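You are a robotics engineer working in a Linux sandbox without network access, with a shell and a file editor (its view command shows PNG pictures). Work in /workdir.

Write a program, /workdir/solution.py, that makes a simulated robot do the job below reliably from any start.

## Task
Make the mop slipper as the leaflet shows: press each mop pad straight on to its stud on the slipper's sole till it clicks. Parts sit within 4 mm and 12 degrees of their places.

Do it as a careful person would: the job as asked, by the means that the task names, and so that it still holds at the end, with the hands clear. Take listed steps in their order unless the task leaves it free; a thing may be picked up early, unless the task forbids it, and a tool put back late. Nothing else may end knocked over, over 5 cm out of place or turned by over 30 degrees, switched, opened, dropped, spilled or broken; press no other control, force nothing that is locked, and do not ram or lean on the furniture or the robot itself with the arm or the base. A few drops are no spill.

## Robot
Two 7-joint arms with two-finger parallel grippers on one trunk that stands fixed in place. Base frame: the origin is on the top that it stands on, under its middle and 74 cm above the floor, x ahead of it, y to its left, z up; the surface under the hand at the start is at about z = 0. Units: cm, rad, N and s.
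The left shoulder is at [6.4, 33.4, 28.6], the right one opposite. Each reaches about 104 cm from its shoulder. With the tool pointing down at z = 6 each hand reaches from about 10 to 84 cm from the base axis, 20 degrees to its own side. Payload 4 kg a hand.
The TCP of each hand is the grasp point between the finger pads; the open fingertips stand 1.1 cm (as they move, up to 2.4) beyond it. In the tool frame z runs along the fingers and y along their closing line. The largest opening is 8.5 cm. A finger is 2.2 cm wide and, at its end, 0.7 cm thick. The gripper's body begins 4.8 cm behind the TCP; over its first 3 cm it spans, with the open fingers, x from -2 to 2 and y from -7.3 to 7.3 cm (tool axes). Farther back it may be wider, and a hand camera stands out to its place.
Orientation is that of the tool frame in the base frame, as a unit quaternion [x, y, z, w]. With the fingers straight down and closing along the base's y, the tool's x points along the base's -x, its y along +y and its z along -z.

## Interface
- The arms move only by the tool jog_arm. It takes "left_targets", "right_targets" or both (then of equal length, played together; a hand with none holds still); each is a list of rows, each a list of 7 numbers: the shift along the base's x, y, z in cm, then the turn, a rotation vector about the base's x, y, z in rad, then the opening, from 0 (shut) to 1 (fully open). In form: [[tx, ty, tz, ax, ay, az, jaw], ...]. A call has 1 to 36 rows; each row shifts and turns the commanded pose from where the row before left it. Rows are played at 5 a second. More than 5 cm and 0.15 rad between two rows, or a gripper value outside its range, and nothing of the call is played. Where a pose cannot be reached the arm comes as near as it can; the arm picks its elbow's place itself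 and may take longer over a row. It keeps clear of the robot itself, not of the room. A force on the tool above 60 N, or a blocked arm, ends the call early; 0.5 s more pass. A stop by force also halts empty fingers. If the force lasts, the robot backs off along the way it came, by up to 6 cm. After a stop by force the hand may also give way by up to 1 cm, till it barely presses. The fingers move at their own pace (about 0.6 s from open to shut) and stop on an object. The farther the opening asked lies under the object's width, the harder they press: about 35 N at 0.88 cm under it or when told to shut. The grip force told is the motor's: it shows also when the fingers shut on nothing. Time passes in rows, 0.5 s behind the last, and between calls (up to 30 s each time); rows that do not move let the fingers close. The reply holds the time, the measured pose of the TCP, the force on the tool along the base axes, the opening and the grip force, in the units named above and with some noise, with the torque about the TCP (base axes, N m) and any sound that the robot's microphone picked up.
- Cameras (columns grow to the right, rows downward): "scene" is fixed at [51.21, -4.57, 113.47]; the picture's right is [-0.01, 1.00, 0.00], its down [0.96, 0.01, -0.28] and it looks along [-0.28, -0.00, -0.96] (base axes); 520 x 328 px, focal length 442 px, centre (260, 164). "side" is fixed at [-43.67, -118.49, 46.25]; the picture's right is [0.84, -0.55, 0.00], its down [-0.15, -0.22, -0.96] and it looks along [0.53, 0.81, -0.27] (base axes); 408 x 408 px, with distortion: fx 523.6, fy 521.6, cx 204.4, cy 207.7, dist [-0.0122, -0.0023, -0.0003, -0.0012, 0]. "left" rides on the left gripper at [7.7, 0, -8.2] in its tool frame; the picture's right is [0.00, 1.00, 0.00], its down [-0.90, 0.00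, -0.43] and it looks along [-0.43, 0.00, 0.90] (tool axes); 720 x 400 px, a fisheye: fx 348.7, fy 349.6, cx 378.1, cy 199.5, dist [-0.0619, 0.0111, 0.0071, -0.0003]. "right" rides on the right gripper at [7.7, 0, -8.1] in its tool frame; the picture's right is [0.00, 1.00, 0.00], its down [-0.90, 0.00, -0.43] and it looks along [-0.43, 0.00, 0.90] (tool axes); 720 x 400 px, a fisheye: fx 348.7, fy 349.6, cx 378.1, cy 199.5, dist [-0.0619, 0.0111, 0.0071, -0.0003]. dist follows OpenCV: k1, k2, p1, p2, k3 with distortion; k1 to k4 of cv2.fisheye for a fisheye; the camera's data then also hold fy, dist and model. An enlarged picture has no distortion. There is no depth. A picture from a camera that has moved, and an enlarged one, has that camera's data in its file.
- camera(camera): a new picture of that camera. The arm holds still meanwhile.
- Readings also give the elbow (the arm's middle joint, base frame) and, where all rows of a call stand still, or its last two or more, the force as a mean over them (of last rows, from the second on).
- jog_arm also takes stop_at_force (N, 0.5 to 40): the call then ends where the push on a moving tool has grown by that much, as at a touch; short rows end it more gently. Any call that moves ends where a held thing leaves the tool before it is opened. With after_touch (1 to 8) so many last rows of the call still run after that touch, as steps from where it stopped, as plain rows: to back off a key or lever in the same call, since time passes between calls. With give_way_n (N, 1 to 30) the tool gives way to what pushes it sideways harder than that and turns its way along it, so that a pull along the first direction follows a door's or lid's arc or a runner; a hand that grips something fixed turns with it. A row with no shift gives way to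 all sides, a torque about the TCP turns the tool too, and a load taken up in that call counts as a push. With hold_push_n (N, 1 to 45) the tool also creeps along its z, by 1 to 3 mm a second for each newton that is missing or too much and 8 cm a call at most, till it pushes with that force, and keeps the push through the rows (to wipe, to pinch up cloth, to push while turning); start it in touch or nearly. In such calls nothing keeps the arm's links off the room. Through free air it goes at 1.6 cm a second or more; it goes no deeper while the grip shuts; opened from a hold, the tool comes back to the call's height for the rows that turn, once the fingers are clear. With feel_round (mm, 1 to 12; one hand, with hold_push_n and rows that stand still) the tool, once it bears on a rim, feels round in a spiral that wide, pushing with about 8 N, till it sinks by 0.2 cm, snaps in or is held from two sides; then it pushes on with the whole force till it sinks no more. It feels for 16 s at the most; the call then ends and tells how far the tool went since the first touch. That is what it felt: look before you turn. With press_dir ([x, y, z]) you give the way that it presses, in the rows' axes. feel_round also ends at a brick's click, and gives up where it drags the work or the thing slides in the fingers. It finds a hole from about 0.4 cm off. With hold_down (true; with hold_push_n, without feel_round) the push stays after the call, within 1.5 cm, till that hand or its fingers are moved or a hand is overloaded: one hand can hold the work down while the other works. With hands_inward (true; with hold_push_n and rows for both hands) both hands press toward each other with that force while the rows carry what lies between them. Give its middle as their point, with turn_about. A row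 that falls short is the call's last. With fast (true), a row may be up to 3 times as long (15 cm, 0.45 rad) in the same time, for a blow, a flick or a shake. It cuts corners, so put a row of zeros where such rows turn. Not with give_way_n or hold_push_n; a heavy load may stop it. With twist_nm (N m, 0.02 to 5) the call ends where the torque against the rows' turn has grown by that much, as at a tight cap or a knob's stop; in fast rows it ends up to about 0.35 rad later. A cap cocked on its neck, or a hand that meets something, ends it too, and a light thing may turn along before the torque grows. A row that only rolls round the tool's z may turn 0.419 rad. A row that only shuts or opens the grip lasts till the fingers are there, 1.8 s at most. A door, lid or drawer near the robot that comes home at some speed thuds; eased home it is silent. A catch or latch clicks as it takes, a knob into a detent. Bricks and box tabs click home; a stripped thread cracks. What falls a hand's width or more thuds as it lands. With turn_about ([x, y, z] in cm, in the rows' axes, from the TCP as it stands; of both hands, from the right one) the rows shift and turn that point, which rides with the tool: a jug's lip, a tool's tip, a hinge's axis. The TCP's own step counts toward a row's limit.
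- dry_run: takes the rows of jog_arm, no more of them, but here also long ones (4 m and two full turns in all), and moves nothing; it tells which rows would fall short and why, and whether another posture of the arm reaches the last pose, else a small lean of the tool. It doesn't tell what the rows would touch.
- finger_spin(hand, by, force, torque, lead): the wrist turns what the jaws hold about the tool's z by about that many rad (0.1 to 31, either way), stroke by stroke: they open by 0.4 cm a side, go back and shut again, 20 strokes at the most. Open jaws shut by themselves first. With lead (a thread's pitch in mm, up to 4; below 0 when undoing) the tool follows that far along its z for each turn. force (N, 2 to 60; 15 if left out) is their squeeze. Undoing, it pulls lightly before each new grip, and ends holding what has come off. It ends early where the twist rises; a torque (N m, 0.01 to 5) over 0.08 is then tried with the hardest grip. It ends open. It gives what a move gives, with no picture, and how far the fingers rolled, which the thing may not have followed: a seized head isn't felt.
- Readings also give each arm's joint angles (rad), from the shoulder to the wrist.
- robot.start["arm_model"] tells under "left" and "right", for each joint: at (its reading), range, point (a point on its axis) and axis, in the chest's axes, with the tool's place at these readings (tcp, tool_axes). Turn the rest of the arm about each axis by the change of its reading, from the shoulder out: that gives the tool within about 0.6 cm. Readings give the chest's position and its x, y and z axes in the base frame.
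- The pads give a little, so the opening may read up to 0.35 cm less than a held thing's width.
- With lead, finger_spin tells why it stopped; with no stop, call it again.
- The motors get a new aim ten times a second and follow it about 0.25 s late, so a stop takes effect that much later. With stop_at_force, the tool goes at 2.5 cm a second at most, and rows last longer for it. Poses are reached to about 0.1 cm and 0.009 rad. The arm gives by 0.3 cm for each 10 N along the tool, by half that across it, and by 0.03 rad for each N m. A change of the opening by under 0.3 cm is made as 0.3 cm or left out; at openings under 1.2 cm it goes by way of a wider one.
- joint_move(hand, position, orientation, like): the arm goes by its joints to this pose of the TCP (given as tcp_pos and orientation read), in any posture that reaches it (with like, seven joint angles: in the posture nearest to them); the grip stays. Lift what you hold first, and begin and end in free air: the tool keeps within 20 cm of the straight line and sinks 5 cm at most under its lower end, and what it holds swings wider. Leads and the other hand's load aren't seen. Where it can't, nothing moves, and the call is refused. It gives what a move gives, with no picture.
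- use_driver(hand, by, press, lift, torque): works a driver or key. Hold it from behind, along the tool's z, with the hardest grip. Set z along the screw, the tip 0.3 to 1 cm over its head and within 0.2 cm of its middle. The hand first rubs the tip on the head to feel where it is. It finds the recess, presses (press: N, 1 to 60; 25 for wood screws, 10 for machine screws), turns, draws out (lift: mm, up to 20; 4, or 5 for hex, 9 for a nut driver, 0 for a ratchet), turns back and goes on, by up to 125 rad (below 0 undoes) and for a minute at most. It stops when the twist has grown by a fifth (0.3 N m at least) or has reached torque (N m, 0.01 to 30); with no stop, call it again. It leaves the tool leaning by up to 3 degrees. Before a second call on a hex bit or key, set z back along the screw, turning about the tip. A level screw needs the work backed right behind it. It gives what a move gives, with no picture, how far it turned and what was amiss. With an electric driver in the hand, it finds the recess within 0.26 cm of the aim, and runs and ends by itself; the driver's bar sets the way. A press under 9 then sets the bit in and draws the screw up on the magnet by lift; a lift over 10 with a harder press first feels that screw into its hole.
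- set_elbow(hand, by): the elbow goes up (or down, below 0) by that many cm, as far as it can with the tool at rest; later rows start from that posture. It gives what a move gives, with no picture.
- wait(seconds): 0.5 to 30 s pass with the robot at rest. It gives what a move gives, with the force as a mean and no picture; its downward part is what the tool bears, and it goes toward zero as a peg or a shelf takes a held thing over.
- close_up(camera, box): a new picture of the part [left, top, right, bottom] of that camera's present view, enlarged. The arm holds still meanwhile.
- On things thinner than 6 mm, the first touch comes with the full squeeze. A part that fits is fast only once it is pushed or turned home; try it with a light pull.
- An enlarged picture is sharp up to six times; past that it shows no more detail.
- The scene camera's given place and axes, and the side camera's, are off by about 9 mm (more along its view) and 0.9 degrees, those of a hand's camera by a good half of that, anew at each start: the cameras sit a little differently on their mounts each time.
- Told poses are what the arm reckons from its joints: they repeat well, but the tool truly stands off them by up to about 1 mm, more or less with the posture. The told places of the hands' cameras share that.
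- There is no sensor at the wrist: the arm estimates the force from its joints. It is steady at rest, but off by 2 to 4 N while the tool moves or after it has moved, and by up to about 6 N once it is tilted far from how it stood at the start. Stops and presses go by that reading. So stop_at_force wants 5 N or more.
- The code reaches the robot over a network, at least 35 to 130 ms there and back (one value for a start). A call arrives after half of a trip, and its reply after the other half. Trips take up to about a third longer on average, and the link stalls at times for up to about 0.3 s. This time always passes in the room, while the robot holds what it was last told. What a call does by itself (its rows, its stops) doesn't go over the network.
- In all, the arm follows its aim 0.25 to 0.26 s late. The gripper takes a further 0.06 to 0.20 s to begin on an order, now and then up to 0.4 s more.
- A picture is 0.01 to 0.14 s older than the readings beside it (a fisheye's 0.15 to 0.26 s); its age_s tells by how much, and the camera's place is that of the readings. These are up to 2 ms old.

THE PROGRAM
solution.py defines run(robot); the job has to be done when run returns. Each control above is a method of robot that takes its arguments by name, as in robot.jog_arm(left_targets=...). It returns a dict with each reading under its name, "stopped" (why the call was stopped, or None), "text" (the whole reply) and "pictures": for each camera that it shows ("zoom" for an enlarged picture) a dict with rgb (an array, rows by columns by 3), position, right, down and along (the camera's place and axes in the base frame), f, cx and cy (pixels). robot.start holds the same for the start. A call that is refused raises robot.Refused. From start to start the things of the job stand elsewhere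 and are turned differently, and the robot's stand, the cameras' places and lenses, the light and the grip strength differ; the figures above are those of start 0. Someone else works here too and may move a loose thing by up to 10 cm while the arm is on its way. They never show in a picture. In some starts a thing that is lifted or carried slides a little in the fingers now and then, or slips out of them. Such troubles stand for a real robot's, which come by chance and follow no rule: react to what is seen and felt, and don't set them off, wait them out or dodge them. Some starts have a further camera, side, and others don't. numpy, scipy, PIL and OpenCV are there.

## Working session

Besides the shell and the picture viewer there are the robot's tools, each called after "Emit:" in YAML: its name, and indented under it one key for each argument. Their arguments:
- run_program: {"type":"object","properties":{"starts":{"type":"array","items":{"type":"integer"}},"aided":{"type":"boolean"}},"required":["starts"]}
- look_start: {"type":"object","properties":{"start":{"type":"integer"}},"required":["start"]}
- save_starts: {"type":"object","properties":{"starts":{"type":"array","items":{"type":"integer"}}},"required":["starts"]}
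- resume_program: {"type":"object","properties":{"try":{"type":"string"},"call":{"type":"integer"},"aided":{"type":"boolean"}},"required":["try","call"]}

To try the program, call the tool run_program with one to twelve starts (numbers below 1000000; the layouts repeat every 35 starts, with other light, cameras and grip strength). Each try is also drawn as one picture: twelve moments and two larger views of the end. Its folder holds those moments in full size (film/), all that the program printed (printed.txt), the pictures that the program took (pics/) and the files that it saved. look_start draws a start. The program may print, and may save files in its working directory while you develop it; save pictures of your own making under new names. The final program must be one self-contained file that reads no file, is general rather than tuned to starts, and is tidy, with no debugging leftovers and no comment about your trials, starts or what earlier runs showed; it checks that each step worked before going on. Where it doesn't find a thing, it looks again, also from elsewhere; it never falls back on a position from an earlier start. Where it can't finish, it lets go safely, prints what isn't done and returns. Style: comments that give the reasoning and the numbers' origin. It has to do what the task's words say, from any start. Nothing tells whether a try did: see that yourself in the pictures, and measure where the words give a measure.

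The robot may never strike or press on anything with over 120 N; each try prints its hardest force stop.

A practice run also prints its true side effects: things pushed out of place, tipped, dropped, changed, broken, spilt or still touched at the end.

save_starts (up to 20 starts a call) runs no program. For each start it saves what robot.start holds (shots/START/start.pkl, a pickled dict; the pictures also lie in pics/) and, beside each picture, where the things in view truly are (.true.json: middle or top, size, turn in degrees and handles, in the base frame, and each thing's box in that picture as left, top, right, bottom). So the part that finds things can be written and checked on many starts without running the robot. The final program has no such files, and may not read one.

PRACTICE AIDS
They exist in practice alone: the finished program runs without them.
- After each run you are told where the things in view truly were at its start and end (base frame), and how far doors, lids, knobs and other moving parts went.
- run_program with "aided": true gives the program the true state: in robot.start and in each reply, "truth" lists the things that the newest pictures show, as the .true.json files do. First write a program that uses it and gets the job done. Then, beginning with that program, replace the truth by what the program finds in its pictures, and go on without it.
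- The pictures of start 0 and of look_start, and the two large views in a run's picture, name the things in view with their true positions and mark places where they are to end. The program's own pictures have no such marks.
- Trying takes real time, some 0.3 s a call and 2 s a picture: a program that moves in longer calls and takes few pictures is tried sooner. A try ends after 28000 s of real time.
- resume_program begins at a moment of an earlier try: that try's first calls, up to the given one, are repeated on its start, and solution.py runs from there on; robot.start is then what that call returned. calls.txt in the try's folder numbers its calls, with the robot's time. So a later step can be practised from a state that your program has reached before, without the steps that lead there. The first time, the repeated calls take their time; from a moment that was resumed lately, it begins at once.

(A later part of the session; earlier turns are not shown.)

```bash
Job.measure_stud=_trace(Job.measure_stud,'measure_stud',after=lambda s,*a:_short(s.room.slipper*[1,1,57.296]))
Job.map_table=_trace(Job.map_table,'map_table',after=lambda s,*a:_short(s.room.leaflet))
Job.note_pads=_trace(Job.note_pads,'note_pads',after=lambda s,*a:'; '.join(_short(p) for p in s.room.pads))
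Hold.slide=_trace(Hold.slide,'slide')
for _n in ('search_slipper','calibrate','find_leaflet','sight_studs'): globals()[_n]=_trace(globals()[_n],_n)
_fit=Blob.fit
def _fit2(s,kind,pose,hs=0.01):
    r=_fit(s,kind,pose,hs)
    if hs>0.01: log('< fit',_short(r),'free %.2f'%s.free.mean())
    return r
Blob.fit=_fit2
class _Robot:
    def __init__(s,robot): s.r=robot; s.start=robot.start; s.Refused=robot.Refused; s.n=0
    def __getattr__(s,name):
        def f(**kw):
            s.n+=1
            try: L=getattr(s.r,name)(**kw)
            except s.r.Refused as e: log('#%d'%s.n,name,'REFUSED',e,np.round(kw.get('position',0),1)); raise
            h=kw.get('hand') or ('left' if 'left_targets' in kw else 'right')
            extra=[l[:200] for l in L['text'].split('\n') if not l.startswith(('left_','right_','chest','clock','stops so','hardest')) and 'joints allow' not in l]
            if 'left_tcp_pos' in L: log('#%d'%s.n,name[:3],h[0],L['clock'],L[h+'_tcp_pos'],'F',L[h+'_contact_force'],'w',L[h+'_gripper_width'],L[h+'_grasp_force'],extra or '',L['stopped'] or '')
            else: log('#%d'%s.n,name,kw['camera'],[e for e in extra if 'heard' in e] or '',[(t['name'][:-8],t['centre'],t['yaw'],t['tilt']) for t in L.get('truth',[]) if 'mop pad' in t['name'] and (t['centre'][2]>1.35 or t['tilt'])] or '')
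            return L
        return f
_run=run
def run(robot):
    try: _run(_Robot(robot))
    except Exception: log(traceback.format_exc()); raise
E
cat > build.sh <<'E'
#!/bin/bash
cd /workdir/dev; cat src/[a-g]_*.py $1 > ../solution.py; python3 -c "import ast;ast.parse(open('../solution.py').read())"; wc -l ../solution.py
E
chmod +x build.sh; sed -i 's/\[a-f\]/[a-g]/' lib.py; ./build.sh z_debug.py
cat > t6.py <<'E'
from lib import *
import sys
class R: Refused=KeyError
def job_for(s):
    r=R(); r.start=pickle.load(open(f'../shots/{s}/start.pkl','rb')); J=Job(r); T,S=truth_of(s)
    L=min([t for t in T if t['name']=='leaflet'],key=lambda t:np.linalg.norm(t['centre'][:2]-S[:2])); L=np.array([*L['centre'][:2],np.radians(L['yaw'])]); L[:2]=placed(L,[0,-9.65])
    for h in J.hands:
        q,ok=h.arm.solve(np.array([[-h.outward*1.4,0.3,0,1.4,0,1.4,0]]),np.array([12,h.outward*68,46]),tool_axes(h.outward*1.4)); assert ok[0]
        h.rest=q[0]; J.link.readings[h.side+'_joint angles']=q[0]
    J.room.leaflet=L; J.place_slipper(S)
    for p in true_pads(T):
        if all(np.linalg.norm(p.pose[:2]-o.pose[:2])>2 for o in J.room.pads): J.room.pads.append(p); J.room.visited.append(p.pose[:2])
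    return J
if __name__=='__main__':
  for s in map(int,sys.argv[1:]):
    J=job_for(s); out=[]; t0=time.time()
    for n,slot in enumerate(SLOTS):
        P=J.pads_for(slot); g=J.mounting_grasp(P,n) or J.fetching_grasp(P)
        if g is None: out.append('NONE:%s@%s'%(slot.kind,P[0].pose.round(1))); pad=P[0]
        else:
            pad=g.pad; out.append(g.hand.side[0] if g.for_mounting else '%s(%s %.0f t%.2f c%.1f)'%(g.hand.side[0].upper(),slot.kind[:2],np.degrees(np.abs(wrap(square_turns(pad.kind)-g.turn)).min()),g.tilt,g.costs.min()))
        J.room.pads.remove(pad); J.room.seated[n]=pad; J.place_slipper(J.room.slipper)
    print(s,' '.join(out),'%.0fs'%(time.time()-t0),flush=True)
E
export OMP_NUM_THREADS=1 OPENBLAS_NUM_THREADS=1; (python3 t6.py $(seq 0 2 34) > a.txt 2>&1 & python3 t6.py $(seq 1 2 34) > b.txt 2>&1; wait); sort -n a.txt b.txt
```

```text
1343 ../solution.py
                                                                                                                                     ~~^^^
                                                                                                                                     ~~^^^
    J=job_for(s); out=[]; t0=time.time()
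    J=job_for(s); out=[]; t0=time.time()
    q,ok=h.arm.solve(np.array([[-h.outward*1.4,0.3,0,1.4,0,1.4,0]]),np.array([12,h.outward*68,46]),tool_axes(h.outward*1.4)); assert ok[0]
    q,ok=h.arm.solve(np.array([[-h.outward*1.4,0.3,0,1.4,0,1.4,0]]),np.array([12,h.outward*68,46]),tool_axes(h.outward*1.4)); assert ok[0]
  File "/workdir/dev/t6.py", line 16, in <module>
  File "/workdir/dev/t6.py", line 16, in <module>
  File "/workdir/dev/t6.py", line 8, in job_for
  File "/workdir/dev/t6.py", line 8, in job_for
AssertionError
AssertionError
Traceback (most recent call last):
Traceback (most recent call last):
```

```bash
cd /workdir; ls; ls dev dev/src runs; wc -l dev/src/*; cat dev/build.sh; cat dev/src/a_head.py dev/src/b_kit.py dev/src/c_kin.py
```

```text
dev
pics
runs
shots
solution.py
start0
dev:
a.txt
b.txt
ba.py
base.py
build.sh
cal11.pkl
cal5.pkl
cam.py
data.py
e1.py
e2.py
e3.py
e4.py
e5.py
e6.py
e7.py
e8.py
exp_base.py
f1.py
lay.py
layouts.png
lib.py
m1.py
m2.py
m3.py
mont.py
p0_head.py
p0b_kit.py
p1_kin.py
p2_room.py
rows.pkl
scene_0.png
scene_12.png
scene_24.png
src
t1.py
t2.py
t3.py
t3b.py
t4.py
t5.py
t6.py
truth.py
v.png
v2.png
x_common.py
z_debug.py

dev/src:
a_head.py
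b_kit.py
c_kin.py
d_room.py
e_vision.py
f_hand.py
g_job.py

runs:
003_start0
004_start0
005_start0
006_start0
007_start0
008_start0
009_start0
010_start0
011_start101
011_start107
011_start109
011_start114
011_start117
011_start118
011_start122
011_start125
011_start126
011_start134
011_start137
011_start139
    9 dev/src/a_head.py
   58 dev/src/b_kit.py
  127 dev/src/c_kin.py
  206 dev/src/d_room.py
  294 dev/src/e_vision.py
  121 dev/src/f_hand.py
  472 dev/src/g_job.py
 1287 total
#!/bin/bash
cd /workdir/dev; cat src/[a-g]_*.py $1 > ../solution.py; python3 -c "import ast;ast.parse(open('../solution.py').read())"; wc -l ../solution.py
import itertools
from dataclasses import dataclass

import cv2
import numpy as np
from scipy.optimize import least_squares
from scipy.spatial import ConvexHull
from scipy.spatial.distance import cdist
from scipy.spatial.transform import Rotation


# -------------------------------------------------------------------- the kit
# Sizes are in cm, measured on rectified close-ups of the parts. The slipper's frame has its
# origin in the middle of the sole and x toward the toe; a pad's frame has its origin in the
# socket and lies like the slipper's once the pad is seated.
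SOLE_Z, STUD_Z, PIN_Z = 8.2, 8.3, 8.6       # heights over the table, slipper in its cradle
STUD_RADIUS = 0.65
PAD_HEIGHT, PLATE_HEIGHT = 2.6, 0.5
CORE_INSET = 0.4                            # the firm core under the tufts is narrower than the plate
TUFT_INSET = 0.35                           # and so are the tufts' tips


@dataclass
class Shape:
    outline: np.ndarray     # corners of the plate, anticlockwise
    symmetry: int           # how many turns about the socket look the same
    grip: tuple             # the point between the fingers: on the line through a round pad's tip

    def width(self, direction):
        """The core's width along a direction in the pad's frame."""
        return np.ptp(self.outline @ (np.cos(direction), np.sin(direction))) - 2 * CORE_INSET


SHAPES = {
    "square": Shape(np.array([(-2, -2), (2, -2), (2, 2), (-2, 2.0)]), 4, (0, 0)),
    "long": Shape(np.array([(-2, -4.15), (2, -4.15), (2, 4.15), (-2, 4.15)]), 2, (0, 0)),
    "heel": Shape(np.array([(2, -4.13), (2, 4.13), (.16, 3.84), (-1.21, 3.0), (-2.08, 1.63), (-2.4, 0),
                            (-2.08, -1.63), (-1.21, -3.0), (.16, -3.84)]), 1, (-0.2, 0)),
    "toe": Shape(np.array([(-1.58, -4.85), (.18, -3.84), (1.5, -2.6), (2.43, -1.18), (2.81, .41),
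                           (2.44, 1.94), (1.51, 3.31), (.2, 4.33), (-1.58, 4.87)]), 1, (0.61, 0.2)),
}


@dataclass
class Slot:
    colour: str
    kind: str
    stud: tuple

    def __str__(self):
        return f"the {self.colour} {self.kind} pad for the stud at {self.stud}"


# The leaflet's steps in their order, from heel to toe; the squares make a chequerboard.
SLOTS = [Slot("teal", "heel", (-11.2, 0)), Slot("red", "long", (-6.75, 0)),
         Slot("teal", "square", (-2.25, 2.25)), Slot("red", "square", (-2.25, -2.25)),
         Slot("red", "square", (2.25, 2.25)), Slot("teal", "square", (2.25, -2.25)),
         Slot("teal", "square", (6.75, 2.25)), Slot("red", "square", (6.75, -2.25)),
         Slot("red", "toe", (10.8, 0.49))]
STUDS = np.array([(*slot.stud, STUD_Z) for slot in SLOTS])

# Heel half, toe half, end posts, side posts and base plate of slipper and cradle, each as
# middle along x, half length, half width, top and corner radius.
SLIPPER_BOXES = [(-5, 8.7, 4.5, PIN_Z, 4.0), (5.5, 8.3, 5.7, PIN_Z, 5.0), (0.3, 15.6, 1.3, SOLE_Z, 0.2),
                 (-6.7, 1.2, 5.5, SOLE_Z, 0.2), (0, 17.2, 5.7, 1.0, 0.1)]
# The leaflet leans back on a stand. Its frame has the origin in the middle of its lower edge.
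LEAFLET_WIDTH, LEAFLET_DEPTH, LEAFLET_TOP, LEAFLET_LEAN = 42.0, 19.3, 26.5, np.radians(29.5)

# ------------------------------------------------------------------ the robot
# How far the fingertips stand beyond the TCP at each opening (felt on the table).
TIP_OPENINGS, TIP_REACH = (0, 2, 4, 5, 6, 8.5), (2.37, 2.38, 2.21, 2.07, 1.87, 1.08)
FULL_OPENING = 8.5
JOINT_SPARE = 0.07          # rad kept from each joint's end, so straight moves can follow


def spin(angle):
    """The 2-D rotation by an angle."""
    return np.array([[np.cos(angle), -np.sin(angle)], [np.sin(angle), np.cos(angle)]])


def wrap(angle, period=2 * np.pi):
    return (angle + period / 2) % period - period / 2


def placed(pose, points):
    """Points given in the frame pose = (x, y, yaw), in the base frame; z is kept."""
    out = np.array(points, float)
    out[..., :2] = out[..., :2] @ spin(pose[2]).T + pose[:2]
    return out


def inset(outline, by):
    """Corners drawn in toward the socket."""
    return outline * (1 - by / np.linalg.norm(outline, axis=1, keepdims=True))


def tool_axes(yaw, tilt=0.0):
    """Fingers down, camera looking toward yaw. A tilt swings the fingers that way."""
    return Rotation.from_euler("ZY", [yaw, -tilt]).as_matrix() @ np.diag([-1.0, 1, -1])


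def tip_reach(opening):
    return float(np.interp(opening, TIP_OPENINGS, TIP_REACH))


def hand_balls(opening):
    """The hand as balls (x, y, z, radius) in tool axes, measured on pictures of it."""
    y, z = opening / 2, tip_reach(opening)
    finger = [(-.55, y + .5, z - .55, .55), (.55, y + .5, z - .55, .55), (0, y + .6, z - 1.7, 1.1),
              (0, y + .7, z - 3.2, 1.1), (0, y + 1.8, z - 5, 1.5), (0, y / 2 + 4, -5.2, 1.4),
              (0, 5.7, -7.3, 1.5), (0, 1.5, -7.3, 2.7), (5.8, 2.8, -16, 2.3)]
    middle = [(0, 0, -depth, 4.0) for depth in (11.5, 15, 18.5, 22, 26)]
    fittings = [(8.1, 0, -10, 2.2), (5.3, 0, -11.5, 1.4), (5.8, 0, -16, 2.3),
                (-4, 0, -9.4, 2.1), (-4, 0, -11.4, 2.1)]
    return np.array(finger + [(a, -b, c, r) for a, b, c, r in finger] + middle + fittings)


def ball_row(start, end, radius, count):
    return np.c_[np.linspace(start, end, count), np.full(count, radius)]


# The camera mast between the arms: foot, clamp, leaning rod and head.
MAST = np.vstack([[(0, 0, 1.5, 4.9), (0, 0, 5.5, 3.8), (-12, 0, 85, 7.5)],
                  ball_row((-7, 0, 9), (5.5, 0, 9), 2.3, 7),
                  ball_row((0, 0, 11), (-17, 0, 78), 2.3, 24)])


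class Arm:
    """Kinematics of one arm from the robot's own arm model. Postures come as rows of q."""

    def __init__(self, model, chest):
        self.axis = np.array(model["axis"]) / np.linalg.norm(model["axis"], axis=1)[:, None]
        self.point = np.array(model["point"]) + chest
        self.at = np.array(model["at"])
        self.low, self.high = np.array(model["range"]).T
        self.tcp = np.array(model["tcp"]) + chest
        self.tool = Rotation.from_matrix(np.transpose(model["tool_axes"])).as_matrix()
        self.cross = np.array([np.cross(np.eye(3), a) for a in self.axis])
        self.foot = self.point[0] * (1, 1, 0)
        p, a = self.point, self.axis
        links = [ball_row(self.foot + (0, 0, 3), p[0] - (0, 0, 2), 4.9, 4),
                 np.vstack([ball_row(p[0] + (0, 0, 2), p[0] + (0, 0, 7), 4.9, 2),
                            ball_row(p[1] - 2.3 * a[1], p[1] + 2.3 * a[1], 5, 2)]),
                 ball_row(p[1], p[2], 5, 5)[1:],
                 np.vstack([ball_row(p[2], p[3], 5, 5)[1:-1],
                            ball_row(p[3] - 2.3 * a[3], p[3] + 2.3 * a[3], 5, 2)]),
                 ball_row(p[3], p[4], 4.6, 5)[1:],
                 np.vstack([ball_row(p[4], p[5], 4.1, 3)[1:-1],
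                            ball_row(p[5] - 1.6 * a[5], p[5] + 1.6 * a[5], 4, 2)])]
        self.link_balls = np.vstack(links)
        self.link = np.concatenate([np.full(len(b), k) for k, b in enumerate(links)])

    def frames(self, q):
        """How each link (0 is the foot) is turned and shifted from its place in the model."""
        turns, shifts = [np.tile(np.eye(3), (len(q), 1, 1))], [np.zeros((len(q), 3))]
        for j, cross in enumerate(self.cross):
            angle = (q[:, j] - self.at[j])[:, None, None]
            turn = turns[j] @ (np.eye(3) + np.sin(angle) * cross + (1 - np.cos(angle)) * (cross @ cross))
            shifts.append(shifts[j] + (turns[j] - turn) @ self.point[j])
            turns.append(turn)
        return np.stack(turns, 1), np.stack(shifts, 1)

    def pose(self, q):
        turns, shifts = self.frames(np.atleast_2d(q))
        return turns[:, 7] @ self.tcp + shifts[:, 7], turns[:, 7] @ self.tool

    def balls(self, q, tool_balls):
        """Centres (postures x balls x 3) and radii of the links' balls, then the tool's."""
        turns, shifts = self.frames(np.atleast_2d(q))
        home = np.vstack([self.link_balls[:, :3], tool_balls[:, :3] @ self.tool.T + self.tcp])
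        link = np.r_[self.link, np.full(len(tool_balls), 7)]
        centres = np.einsum("nbij,bj->nbi", turns[:, link], home) + shifts[:, link]
        return centres, np.r_[self.link_balls[:, 3], tool_balls[:, 3]]

    def solve(self, q, position, axes, steps=25):
        """Damped least squares from the postures q. Returns postures and which of them hold."""
        q = np.array(q, float)
        lever = 20.0                                    # cm that a radian of error counts as
        for step in range(steps + 1):
            turns, shifts = self.frames(q)
            tcp = turns[:, 7] @ self.tcp + shifts[:, 7]
            twist = Rotation.from_matrix(axes @ (turns[:, 7] @ self.tool).transpose(0, 2, 1))
            error = np.c_[position - tcp, lever * twist.as_rotvec()]
            if step == steps:
                break
            axis = np.einsum("njab,jb->nja", turns[:, :7], self.axis)
            point = np.einsum("njab,jb->nja", turns[:, :7], self.point) + shifts[:, :7]
            jacobian = np.dstack([np.cross(axis, tcp[:, None] - point), lever * axis])
            square = jacobian.transpose(0, 2, 1) @ jacobian + 0.5 * np.eye(6)
            change = (jacobian @ np.linalg.solve(square, error[..., None]))[..., 0]
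            q = wrap(q + change / np.maximum(1, np.abs(change).max(1) / 0.5)[:, None])
            q[:, 1::2] = np.clip(q[:, 1::2], self.low[1::2], self.high[1::2])
        inside = (q > self.low + JOINT_SPARE) & (q < self.high - JOINT_SPARE)
        return q, inside.all(1) & (np.abs(error).max(1) < 0.05)
```

```bash
cd /workdir; cat dev/src/d_room.py
```

```text
# ------------------------------------------------------------------- the room
@dataclass(eq=False)
class Pad:
    colour: str
    kind: str
    pose: np.ndarray        # x, y and yaw of the pad's own frame
    blur: float = 0.0       # cm that a pixel covered in the picture that gave the pose


class Room:
    """What is known to stand on the table, and how far points are from it."""

    def __init__(self, feet):
        self.feet = feet
        self.slipper = None
        self.leaflet = None
        self.pads = []      # lying loose
        self.seated = {}    # by their number in SLOTS
        self.visited = []   # places where things of the job were seen

    def boxes(self, without):
        """Rows of x, y, yaw, half length, half width, top and corner radius."""
        rows = []
        if self.slipper is not None:
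            rows += [(*placed(self.slipper, (x, 0)), self.slipper[2], *rest) for x, *rest in SLIPPER_BOXES]
        for pads, floor in ((self.pads, 0), (self.seated.values(), SOLE_Z)):
            for pad in (pad for pad in pads if pad not in without):
                low, high = SHAPES[pad.kind].outline.min(0), SHAPES[pad.kind].outline.max(0)
                rows.append((*placed(pad.pose, (low + high) / 2), pad.pose[2], *(high - low) / 2,
                             floor + PAD_HEIGHT, 1.0))
        return np.array(rows).reshape(-1, 7)

    def box_distance(self, points, without=()):
        x, y, yaw, length, width, top, corner = self.boxes(without).T
        dx, dy = points[..., :1] - x, points[..., 1:2] - y
        along = np.abs(dx * np.cos(yaw) + dy * np.sin(yaw)) - length + corner
        across = np.abs(dy * np.cos(yaw) - dx * np.sin(yaw)) - width + corner
        side = outside(along, across) - corner
        return outside(side, points[..., 2:] - top).min(-1, initial=np.inf)

    def over_sole(self, point):
        x, y = (point[:2] - self.slipper[:2]) @ spin(self.slipper[2])
        return abs(x) < 13 and abs(y) < 4.5

    def leaflet_distance(self, points):
        """The leaflet on its stand is a wedge."""
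        if self.leaflet is None:
            return np.full(points.shape[:-1], np.inf)
        x, y = np.moveaxis((points[..., :2] - self.leaflet[:2]) @ spin(self.leaflet[2]), -1, 0)
        z = points[..., 2]
        front = z * np.sin(LEAFLET_LEAN) - y * np.cos(LEAFLET_LEAN)
        wedge = np.maximum(np.maximum(front, y - LEAFLET_DEPTH), z - LEAFLET_TOP)
        return outside(np.abs(x) - LEAFLET_WIDTH / 2, wedge)

    def unknown_distance(self, points):
        """Away from the job's own things, anything as tall as a leaflet may stand."""
        known = [foot[:2] for foot in self.feet] + [(-1, 0)]
        if self.leaflet is not None:
            known += self.visited
        planes = ConvexHull(known).equations
        beyond = (points[..., :2] @ planes[:, :2].T + planes[:, 2]).max(-1)
        return np.maximum(15 - beyond, points[..., 2] - LEAFLET_TOP - 1)

    def distance(self, points, without=()):
        return np.minimum.reduce([self.box_distance(points, without), self.leaflet_distance(points),
                                  self.unknown_distance(points)])


def outside(a, b):
    """Distance to a corner, from the signed distances to its two faces."""
    return np.hypot(np.maximum(a, 0), np.maximum(b, 0)) + np.minimum(np.maximum(a, b), 0)


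class Planner:
    """Finds clear postures and paths for one arm while the other one stands still."""

    def __init__(self, arm, room, robot_balls, tool_balls, rng, without=()):
        self.arm, self.room, self.rng = arm, room, rng
        self.robot_balls, self.tool_balls, self.without = robot_balls, tool_balls, without
        self.link = np.r_[arm.link, np.full(len(tool_balls), 7)]

    def gap(self, q):
        """The least distance of each posture from the room, the rest of the robot and itself."""
        centres, radii = self.arm.balls(q, self.tool_balls)
        moving = self.link >= 2
        points, size = centres[:, moving], radii[moving]
        # Near the table only the fingertips may come close: they count as 2 cm higher.
        table = points[..., 2] + np.where(size < 0.6, 2, 0)
        others = cdist(points.reshape(-1, 3), self.robot_balls[:, :3]) - self.robot_balls[:, 3]
        gap = np.minimum.reduce([self.room.distance(points, self.without), table,
                                 others.min(1).reshape(table.shape)]) - size
        far, near = self.link >= 6, self.link <= 2
        own = np.linalg.norm(centres[:, far, None] - centres[:, None, near], axis=-1)
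        own -= radii[far, None] + radii[near]
        return np.minimum(gap.min(1), own.min((1, 2)))

    def postures(self, now, stations, axes, least=0.3, tries=24):
        """Postures from which the tool can go straight through each list of stations.

        Returns, for those with a gap of at least `least`, the list's number, the posture
        at its first station and a cost that grows as the gap shrinks.
        """
        stations, axes = np.array(stations, float), np.array(axes)
        which = np.repeat(np.arange(len(stations)), tries)
        q = self.rng.uniform(self.arm.low, self.arm.high, (len(which), 7)) * (1, .6, 1, 1, 1, .8, 1)
        near = np.arange(len(q)) % tries < tries // 3
        q[near] = now + self.rng.normal(0, 0.4, (near.sum(), 7))
        q[::tries] = now
        gap = np.full(len(q), np.inf)
        for k in reversed(range(stations.shape[1])):
            first = k == stations.shape[1] - 1
            new, good = self.arm.solve(q, stations[which, k], axes[which], 30 if first else 6)
            good &= first | (np.abs(new - q).max(1) < 0.7)
            q, which, gap = new[good], which[good], gap[good]
            if len(q):
                gap = np.minimum(gap, self.gap(q))
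                q, which, gap = q[gap > least], which[gap > least], gap[gap > least]
            if not len(q):
                return which, q, gap
        # Costs are in radians of joint travel. Joints near their ends cost, too, and so does an
        # upper arm that leans back or is rolled over: the way there leads over the mast.
        spare = np.minimum(q - self.arm.low, self.arm.high - q).min(1)
        awkward = 4 * np.maximum(-0.2 - q[:, 1], 0) + 1.5 * np.maximum(np.abs(q[:, 2]) - 0.9, 0)
        return which, q, np.maximum(3 - gap, 0) + 4 * np.maximum(0.3 - spare, 0) + awkward

    def line_test(self, start, goal, margin=3.0):
        """A test whether a line in joint space is clear, on the way from start to goal."""
        ends = np.array([start, goal])
        end_gaps = self.gap(ends)

        def clear(a, b):
            q = np.linspace(a, b, 2 + int(np.abs(b - a).max() / 0.03))
            # An end may be tighter than the margin; from there the gap has to grow.
            needed = (end_gaps - 0.3 + 2 * np.abs(q[:, None] - ends).max(2)).min(1)
            needed = np.minimum(needed, margin)
            return all((self.gap(q[k::4]) > needed[k::4]).all() for k in range(min(4, len(q))))

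        return clear

    def best_route(self, start, goals, costs):
        """The number of the goal that is cheapest with its way, and the postures of that way."""
        order = np.argsort(costs + travel(start, goals))
        least = costs[order[0]] + travel(start, goals[order[0]])
        for k in order[:12]:
            if costs[k] + travel(start, goals[k]) < least + 1.2 and self.line_test(start, goals[k])(start, goals[k]):
                return k, [start, goals[k]]
        routes = [(k, self.detour(start, goals[k])) for k in order[:6:2]]
        return min(((k, route) for k, route in routes if route), default=(None, None),
                   key=lambda found: costs[found[0]] + route_cost(found[1]))

    def detour(self, start, goal):
        """Postures from start to goal, joined by clear lines in joint space; None if none."""
        clear = self.line_test(start, goal)
        route = self.grow_trees(start, goal, clear)
        if route is None:
            return None
        # Cut corners: join random points of the route wherever that is clear.
        for _ in range(40):
            if len(route) == 2:
                break
            i, j = np.sort(self.rng.choice(len(route) - 1, 2, replace=False))
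            u, v = np.clip(self.rng.uniform(-0.7, 1, 2), 0, 1)
            a, b = route[i] + u * (route[i + 1] - route[i]), route[j + 1] + v * (route[j] - route[j + 1])
            shorter = route[:i + 1] + [a] * int(u > 0) + [b] * int(v > 0) + route[j + 1:]
            if route_cost(shorter) < route_cost(route) and clear(a, b):
                route = shorter
        return route

    def grow_trees(self, start, goal, clear):
        """Two random trees grow from the ends till they can be joined (RRT-Connect)."""
        trees = [[[start]], [[goal]]]
        for attempt in range(500):
            tree, other = trees[attempt % 2], trees[1 - attempt % 2]
            aim = start + self.rng.uniform() * (goal - start) + self.rng.normal(0, 0.3 + attempt / 200, 7)
            aim = np.clip(aim, self.arm.low + JOINT_SPARE, self.arm.high - JOINT_SPARE)
            branch = min(tree, key=lambda b: np.linalg.norm(b[-1] - aim))
            step = aim - branch[-1]
            node = branch[-1] + step * min(1, self.rng.uniform(0.2, 1) / np.abs(step).max())
            if not clear(branch[-1], node):
                continue
            tree.append(branch + [node])
            for mate in sorted(other, key=lambda b: np.linalg.norm(b[-1] - node))[:2]:
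                if clear(node, mate[-1]):
                    route = tree[-1] + mate[::-1]
                    return route[::-1] if attempt % 2 else route
        return None

    def legs(self, a, b):
        """Splits a line till joint_move's rules hold: near the chord, and sinking little."""
        tcp = self.arm.pose(np.linspace(a, b, 15))[0]
        bow = np.linalg.norm(tcp - np.linspace(tcp[0], tcp[-1], 15), axis=1).max()
        if bow < 14 and tcp[:, 2].min() > min(tcp[0, 2], tcp[-1, 2]) - 3:
            return [b]
        return self.legs(a, (a + b) / 2) + self.legs((a + b) / 2, b)


def travel(a, b):
    """The joint that turns most sets a move's time; the others count a little."""
    change = np.abs(a - b)
    return change.max(-1) + 0.1 * change.sum(-1)


def route_cost(route):
    return sum(travel(a, b) + 0.3 for a, b in zip(route, route[1:]))
```

```bash
cd /workdir; cat dev/src/e_vision.py dev/src/f_hand.py
```

```text
# --------------------------------------------------------------- the pictures
CAMERA_AT, CAMERA_ALONG = np.array([7.7, 0, -8.2]), np.array([-0.43, 0, 0.903])    # in tool axes
RAY_ANGLES = np.linspace(0, 1.35, 3000)


class Camera:
    """What is learnt about one camera: its mounting error and the table's colour in it."""

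    def __init__(self, name):
        self.name = name
        self.error = np.zeros(6)        # shift and turn in the camera's own axes
        self.table = None


class View:
    """A picture and the geometry of its rays."""

    def __init__(self, picture, camera):
        self.rgb, self.camera = picture["rgb"].astype(np.float32), camera
        self.told_position = np.array(picture["position"])
        self.told_axes = Rotation.from_matrix(np.c_[picture["right"], picture["down"], picture["along"]])
        self.focal = np.array([picture["f"], picture.get("fy", picture["f"])])
        self.centre = np.array([picture["cx"], picture["cy"]]) - 0.5
        self.radii = np.tan(RAY_ANGLES)
        if picture.get("model") == "fisheye":
            self.radii = RAY_ANGLES * np.polyval([*picture["dist"][::-1], 1], RAY_ANGLES ** 2)
        self.grey = np.log(self.rgb.mean(2) + 10)

    def place(self, error=None):
        """The camera's true position and axes."""
        error = self.camera.error if error is None else error
        return (self.told_position + self.told_axes.as_matrix() @ error[:3],
                (self.told_axes * Rotation.from_rotvec(error[3:])).as_matrix())

    def project(self, points, error=None):
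        position, axes = self.place(error)
        local = (points - position) @ axes
        off = np.linalg.norm(local[..., :2], axis=-1, keepdims=True) + 1e-9
        radius = np.interp(np.arctan2(off, local[..., 2:]), RAY_ANGLES, self.radii)
        return local[..., :2] / off * radius * self.focal + self.centre

    def on_plane(self, pixels, height):
        """Where the pixels' rays meet a level plane; far away for rays that don't."""
        position, axes = self.place()
        flat = (pixels - self.centre) / self.focal
        radius = np.linalg.norm(flat, axis=-1, keepdims=True) + 1e-9
        angle = np.interp(radius, self.radii, RAY_ANGLES)
        rays = np.concatenate([flat / radius * np.sin(angle), np.cos(angle)], -1) @ axes.T
        return position + rays * (height - position[2]) / np.minimum(rays[..., 2:], -0.05)

    def sample(self, image, points):
        """The image's values at a 2-D array of points in the room; zero outside the picture."""
        return cv2.remap(image.astype(np.float32), self.project(points).astype(np.float32), None, cv2.INTER_LINEAR)

    def coloured(self, colour):
        """The pixels that show a pad's colour.

        Red pads have five times as much red as green, teal ones five times as much green as
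        red; table, wood, lining and denim stay under 1.7 times. A blurred edge is put halfway
        between the values on its two sides.
        """
        red, green, blue = np.moveaxis(cv2.GaussianBlur(self.rgb, (0, 0), 0.6), 2, 0)
        value = red - 2.1 * green if colour == "red" else green - 1.55 * red
        sure = (value > 3) & (blue < 1.3 * np.maximum(red, green))
        near = np.ones((7, 7))
        halfway = value > (cv2.erode(value, near) + cv2.dilate(value, near)) / 2
        return sure | (halfway & (cv2.dilate(sure.astype(np.uint8), near[:5, :5]) > 0))

    def bare(self, slipper):
        """The pixels that show the table, whose colour is the commonest one round the slipper.

        Ratios of colours hardly change in shadows. The wood of cradle and floor lies 0.2 from
        the table in log(blue / green); the dark fingers mirror the table's colour.
        """
        logs = np.log(cv2.GaussianBlur(self.rgb, (0, 0), 1.0) + 4)
        colours = np.dstack([logs[..., (0, 2)] - logs[..., 1:2], self.grey])
        if self.camera.table is None:
            seen = self.sample(colours, grid(slipper, 30, 1.5, 0)).reshape(-1, 3)
            seen = seen[np.linalg.norm(seen[:, :2], axis=1) > 0.2]      # greys are robot, sole or paper
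            if not len(seen):
                return np.zeros(self.grey.shape, bool)
            self.camera.table = seen[(cdist(seen / (1, 1, 3), seen / (1, 1, 3)) < 0.06).sum(1).argmax()]
        off = colours - self.camera.table
        return (np.linalg.norm(off[..., :2] / (0.11, 0.16), axis=-1) < 1) & (off[..., 2] > -0.95)


def grid(centre, span, pitch, height):
    """Points of a level square; the first index runs along x, the second along y."""
    steps = np.arange(-round(span / pitch), round(span / pitch) + 1) * pitch
    return np.stack(np.meshgrid(centre[0] + steps, centre[1] + steps, [height], indexing="ij"), -1)[:, :, 0]


def ring(inner, outer, pitch):
    """An averaging kernel between two radii."""
    radius = np.linalg.norm(grid((0, 0), outer, pitch, 0), axis=-1)
    kernel = ((radius >= inner) & (radius <= outer)).astype(np.float32)
    return kernel / kernel.sum()


def best_match(maps, offsets, points, yaws):
    """The pose (x, y, yaw) on a grid at which the maps, read at their offsets, have the highest mean."""
    pitch = points[1, 0, 0] - points[0, 0, 0]
    border, size = int(np.linalg.norm(offsets, axis=1).max() / pitch) + 2, len(points)
    maps = [np.pad(values, border) for values in maps]
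    best, pose = -np.inf, None
    for yaw in yaws:
        corners = np.round(offsets @ spin(yaw).T / pitch).astype(int) + border
        total = sum(values[i:i + size, j:j + size] for values, (i, j) in zip(maps, corners))
        peak = np.unravel_index(total.argmax(), total.shape)
        if total[peak] > best:
            best, pose = total[peak], np.array([*points[peak][:2], yaw])
    return pose, best / len(maps)


def search_slipper(view, centre, span, seated=()):
    """The slipper's rough pose, by its pattern of studs and seated pads, and how well that fits.

    The studs mirror the room, so they may be brighter or darker than the sole. What marks
    them is a spot of any shade on an even ground.
    """
    pitch = 0.2
    points = grid(centre, span, pitch, STUD_Z)
    grey = view.sample(view.grey, points)
    disc, ground = ring(0, STUD_RADIUS, pitch), ring(1.05, 1.5, pitch)
    level = cv2.filter2D(grey, -1, ground)
    uneven = cv2.filter2D(grey ** 2, -1, ground) - level ** 2
    spot = cv2.filter2D(grey ** 2, -1, disc) - 2 * level * cv2.filter2D(grey, -1, disc) + level ** 2
    studs = cv2.dilate(spot / (spot + 3 * np.abs(uneven) + 0.03 ** 2), np.ones((3, 3)))
    pads = {colour: cv2.filter2D(view.sample(view.coloured(colour), points), -1, ring(0, 1.8, pitch))
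            for colour in {SLOTS[number].colour for number in seated}}
    maps = [pads[slot.colour] if number in seated else studs for number, slot in enumerate(SLOTS)]
    return best_match(maps, STUDS[:, :2], points, np.radians(np.arange(0, 360, 2)))


def find_stud(view, near, span):
    """The middle of the stud's rim within span of a point, and how clear the rim is.

    Edges count by how well they run round a circle, whichever side is the brighter one.
    """
    pitch, reach = 0.03, 0.9
    points = grid(near, span + reach, pitch, STUD_Z)
    grey = cv2.GaussianBlur(view.sample(view.grey, points), (0, 0), 1.0)
    slope = cv2.Sobel(grey, -1, 0, 1) + 1j * cv2.Sobel(grey, -1, 1, 0)
    edges = slope ** 2 / (np.abs(slope) + 0.06) ** 1.5      # squaring drops the sign
    offsets = grid((0, 0), reach, pitch, 0) @ (1, 1j, 0)
    rim = np.exp(-0.5 * ((np.abs(offsets) - STUD_RADIUS) / 0.04) ** 2)
    kernel = rim / rim.sum() * np.exp(2j * np.angle(offsets))
    score = cv2.filter2D(edges.real, -1, kernel.real) + cv2.filter2D(edges.imag, -1, kernel.imag)
    inner = slice(len(rim) // 2, -(len(rim) // 2))
    score, points = score[inner, inner], points[inner, inner]
    weight = np.maximum(score - 0.9 * score.max(), 0) + 1e-12
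    return np.tensordot(weight, points, 2) / weight.sum(), score.max()


def sight_studs(view, slipper, numbers, span=0.6):
    """The clearly seen ones of these studs near their expected places, by number."""
    found = {}
    for number in numbers:
        near = placed(slipper, STUDS[number])
        if view.sample(view.grey, grid(near, 1.2, 1.2, STUD_Z)).min() > 0:
            point, clarity = find_stud(view, near, span)
            if clarity > 0.12:
                found[number] = point
    return found


def calibrate(camera, sightings, slipper):
    """Fits the camera's mounting error and the slipper's pose to studs seen from several sides.

    sightings: views, each with the studs' numbers and pixels. Returns the pose and the misfit.
    The arm's own error of up to 1 mm is about two pixels; the mounts are off by about 4 mm
    and 0.01 rad along each axis.
    """
    spread = np.repeat([0.4, 0.01], 3)

    def misses(x):
        pixels = [view.project(placed(x[6:], STUDS[numbers]), x[:6]) - seen for view, numbers, seen in sightings]
        return np.r_[np.vstack(pixels).ravel() / 2, x[:6] / spread]

    fit = least_squares(misses, np.r_[camera.error, slipper], loss="soft_l1", x_scale="jac")
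    camera.error = fit.x[:6]
    return fit.x[6:], np.sqrt(np.mean(fit.fun ** 2))


DIRECTIONS = np.radians(np.arange(0, 360, 5))
NORMALS = np.c_[np.cos(DIRECTIONS), np.sin(DIRECTIONS)]


@dataclass
class Blob:
    """A patch of pad colour, by its outermost pixel in each of the DIRECTIONS on a level plane."""
    view: View
    colour: str
    height: float
    pixels: np.ndarray
    free: np.ndarray        # where that pixel is the pad's own edge, with nothing in front of it

    def extents(self, height):
        return (self.view.on_plane(self.pixels, height)[:, :2] * NORMALS).sum(1)

    @property
    def blur(self):
        """How many cm a pixel covers here."""
        corners = self.view.on_plane(self.pixels.mean(0) + [(0, 0), (1, 0), (0, 1)], self.height)
        return np.linalg.norm(corners[1:] - corners[0], axis=1).max()

    def model_extents(self, kind, pose, height):
        """How far the plate and the tufts of a pad would seem to reach in each direction."""
        camera, outline = self.view.place()[0], SHAPES[kind].outline

        def seen(corners, above):
            scale = (camera[2] - height) / (camera[2] - height - above)
            return ((camera[:2] + (placed(pose, corners) - camera[:2]) * scale) @ NORMALS.T).max(0)

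        return np.maximum(seen(outline, 0), seen(outline, PLATE_HEIGHT)), seen(inset(outline, TUFT_INSET), PAD_HEIGHT)

    def fit(self, kind, pose, height_spread=0.01):
        """Fits a pad's pose and the height of its foot. Returns them and the misfit in spreads.

        On the camera's side the outline is the plate's sharp edge; on the far side it is
        the ragged tufts, which count far less.
        """
        x, sharp = np.r_[pose, self.height], 0.02 + 0.8 * self.blur
        for floor in (0.3, 0):
            plate, tufts = self.model_extents(kind, x[:3], x[3])
            spread = floor + sharp + np.interp(tufts - plate, (-0.5, -0.1), (0, 0.25))

            def misses(x):
                miss = (self.extents(x[3]) - np.maximum(*self.model_extents(kind, x[:3], x[3]))) / spread
                hidden = np.maximum(miss, 0.05 * miss)      # a hidden edge may fall short
                return np.r_[np.where(self.free, miss, hidden), 3 * (x[3] - self.height) / height_spread]

            fit = least_squares(misses, x, loss="soft_l1", max_nfev=25)
            x = fit.x
        return x[:3], x[3], np.sqrt(np.mean(fit.fun ** 2))

    def identify(self):
        """The upright pad that explains this patch best, and its misfit."""
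        guesses = []
        for kind in {slot.kind for slot in SLOTS if slot.colour == self.colour}:
            tries = []
            for yaw in np.arange(0, 2 * np.pi / SHAPES[kind].symmetry, np.pi / 12):
                pose = np.r_[self.view.on_plane(self.pixels.mean(0), PAD_HEIGHT / 2)[:2], yaw]
                miss = self.extents(0) - np.maximum(*self.model_extents(kind, pose, 0))
                shift = 2 * miss @ NORMALS / len(NORMALS)
                tries.append((np.abs(miss - NORMALS @ shift).mean(), pose + (*shift, 0)))
            pose, _, misfit = self.fit(kind, min(tries, key=lambda t: t[0])[1])
            guesses.append((Pad(self.colour, kind, pose, self.blur), misfit))
        return min(guesses, key=lambda guess: guess[1])


def blobs(view, colour, height, background):
    """The patches of a colour. An edge is free where the background shows just beyond it."""
    mask = cv2.morphologyEx(view.coloured(colour).astype(np.uint8), cv2.MORPH_CLOSE, np.ones((3, 3)))
    for contour in cv2.findContours(mask, cv2.RETR_EXTERNAL, cv2.CHAIN_APPROX_NONE)[0]:
        pixels = contour[:, 0].astype(float)
        points = view.on_plane(pixels, height)
        if len(pixels) < 16 or not 2.5 < np.ptp(points[:, :2], axis=0).max() < 18:
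            continue
        outermost = (points[:, :2] @ NORMALS.T).argmax(0)
        edge = points[outermost]
        outward = view.project(edge + 0.1 * np.c_[NORMALS, 0 * DIRECTIONS]) - pixels[outermost]
        outward /= np.linalg.norm(outward, axis=1, keepdims=True)
        # The contour runs through the last pixels inside, and blur rounds the corners off.
        blob = Blob(view, colour, height, pixels[outermost] + outward, None)
        beyond = (blob.pixels + (3 + 0.15 / blob.blur) * outward).astype(np.float32)
        blob.free = cv2.remap(background.astype(np.uint8), beyond[None], None, cv2.INTER_NEAREST)[0] > 0
        yield blob


def find_leaflet(bare, points, slipper):
    """The leaflet's pose from a map of the bare table: it covers a strip with two square corners."""
    half = LEAFLET_WIDTH / 2
    along, back = np.linspace(1.5 - half, half - 1.5, 12), (1.5, 2.5, 3.5, 4.5)
    covered = [(x, 1) for x in along] + [(side * (half - 1), y) for side in (-1, 1) for y in back]
    clear = [(x, -1) for x in along] + [(side * (half + 1 + y / 4), y) for side in (-1, 1) for y in back]
    bare = cv2.blur(bare.astype(np.float32), (3, 3))
    near = np.linalg.norm(points[..., :2] - slipper[:2], axis=-1) < 55      # a farther one is not in the way
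    maps = [(1 - bare) * near] * len(covered) + [bare] * len(clear)
    return best_match(maps, np.array(covered + clear), points, np.radians(np.arange(0, 360, 2)))


def slide_between(before, after, hold_points):
    """By how many cm the held pad has moved in the picture, found by matching patches of its tufts."""
    detail = [view.grey - cv2.GaussianBlur(view.grey, (0, 0), 8) for view in (before, after)]
    half, reach, moved = 28, 45, 0.0
    for column, row in before.project(hold_points).astype(int):
        patch = detail[0][row - half:row + half, column - half:column + half]
        window = cv2.getRectSubPix(detail[1], (2 * (half + reach),) * 2, (column - 0.5, row - 0.5))
        _, match, _, corner = cv2.minMaxLoc(cv2.matchTemplate(window, patch, cv2.TM_CCOEFF_NORMED))
        moved = max(moved, np.hypot(*np.subtract(corner, reach)) if match > 0.4 else reach)
    return moved * np.linalg.norm(hold_points[0] - before.place()[0]) / before.focal[0]


# ------------------------------------------------------------------ the hands
class Link:
    """Makes the calls, and keeps the newest readings and what the microphone heard."""

    def __init__(self, robot):
        self.robot, self.readings, self.sounds = robot, robot.start, []

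    def call(self, name, **arguments):
        reply = getattr(self.robot, name)(**arguments)
        if "left_tcp_pos" in reply:
            self.readings = reply
        for line in reply["text"].splitlines():
            if line.startswith("heard"):
                self.sounds += [sound for sound in ("snap", "pop") if sound in line]
        return reply

    def look(self, camera, box=None):
        if box is None:
            return View(self.call("camera", camera=camera.name)["pictures"][camera.name], camera)
        return View(self.call("close_up", camera=camera.name, box=box)["pictures"]["zoom"], camera)


@dataclass
class Hold:
    """A pad in the fingers."""
    pad: Pad
    tilt: float             # of the tool when the pad is level
    turn: float             # the tool's yaw less the pad's
    socket: np.ndarray      # in tool axes
    view: View              # how the pad looked when it was taken

    def tool_pose(self, pose, height):
        """Where the tool has to be to put the pad's foot at this pose and height."""
        axes = tool_axes(pose[2] + self.turn, self.tilt)
        return np.r_[pose[:2], height] - axes @ self.socket, axes

    def slide(self, view):
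        """By how many cm the pad seems to have moved in the fingers since it was taken."""
        ends = np.ptp(SHAPES[self.pad.kind].outline[:, 1]) / 2 - 1.2
        tufts = [np.add(SHAPES[self.pad.kind].grip, spin(self.turn) @ (along, 0)) for along in (-ends, 0, ends)]
        return slide_between(self.view, view, placed(self.pad.pose, np.c_[tufts, np.full(3, PAD_HEIGHT - 0.5)]))

    def balls(self):
        """Balls inside the pad's corners, in tool axes."""
        outline = SHAPES[self.pad.kind].outline
        corners = np.c_[inset(outline, 1.4), np.full(len(outline), PAD_HEIGHT / 2)]
        return np.c_[corners @ tool_axes(self.turn, self.tilt) + self.socket, np.full(len(outline), 1.6)]


class Hand:
    """One arm with its gripper and its camera."""

    def __init__(self, link, side):
        self.link, self.side = link, side
        self.outward = 1 if side == "left" else -1
        self.arm = Arm(link.readings["arm_model"][side], np.array(link.readings["chest position"]))
        self.opening = FULL_OPENING
        self.camera = Camera(side)
        self.hold = None
        self.rest = self.joints             # where it waits while the other one works
        self.resting = True
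        self.aim = self.pose                # rows count from the commanded pose

    def read(self, name):
        return np.array(self.link.readings[f"{self.side}_{name}"])

    @property
    def pose(self):
        return self.read("tcp_pos"), Rotation.from_quat(self.read("orientation")).as_matrix()

    @property
    def joints(self):
        return self.read("joint angles")

    def balls(self, opening=None):
        """The hand as it is, with what it holds; or empty, at a given opening."""
        balls = hand_balls(opening or max(self.opening, self.read("gripper_width")))
        return np.vstack([balls, self.hold.balls()]) if self.hold and not opening else balls

    def still_holds(self):
        """Told to shut, the fingers close fully once the pad is gone."""
        if self.hold and self.read("gripper_width") < 2:
            self.hold = None
        return self.hold is not None

    def note(self, reply, aim):
        """A stop or a pose out of reach sets the commanded pose back to the present one."""
        arrived = not reply["stopped"] and "out of reach" not in reply["text"]
        self.aim = aim if arrived else self.pose
        return arrived

    def jog(self, position=None, axes=None, opening=None, step=3.0, rest=0, **options):
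        """Goes straight, in rows of `step` cm, then rests some rows. Tells whether it arrived."""
        position = self.aim[0] if position is None else np.array(position, float)
        axes = self.aim[1] if axes is None else axes
        self.opening = self.opening if opening is None else opening
        shift, turn = position - self.aim[0], Rotation.from_matrix(axes @ self.aim[1].T).as_rotvec()
        count = int(np.clip(max(np.linalg.norm(shift) / step, np.linalg.norm(turn) / 0.12) + 1, 1, 36 - rest))
        jaw = self.opening / FULL_OPENING
        rows = [[*(shift / count).tolist(), *(turn / count).tolist(), jaw]] * count + [[0] * 6 + [jaw]] * rest
        return self.note(self.link.call("jog_arm", **{f"{self.side}_targets": rows}, **options), (position, axes))

    def shift(self, by, **options):
        return self.jog(self.aim[0] + by, **options)

    def swing(self, goal, splits=2):
        """Goes by the joints to a posture. A move that is refused is tried in halves."""
        position, axes = (value[0] for value in self.arm.pose(goal))
        try:
            reply = self.link.call("joint_move", hand=self.side, position=position.tolist(), like=goal.tolist(),
                                   orientation=Rotation.from_matrix(axes).as_quat().tolist())
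        except self.link.robot.Refused:
            return splits > 0 and self.swing((self.joints + goal) / 2, splits - 1) and self.swing(goal, splits - 1)
        return self.note(reply, (position, axes))

    def look(self, box=None):
        """A picture, after a rest: pictures are a quarter second old, and the arm settles slowly."""
        self.jog(rest=1)
        return self.link.look(self.camera, box)
```

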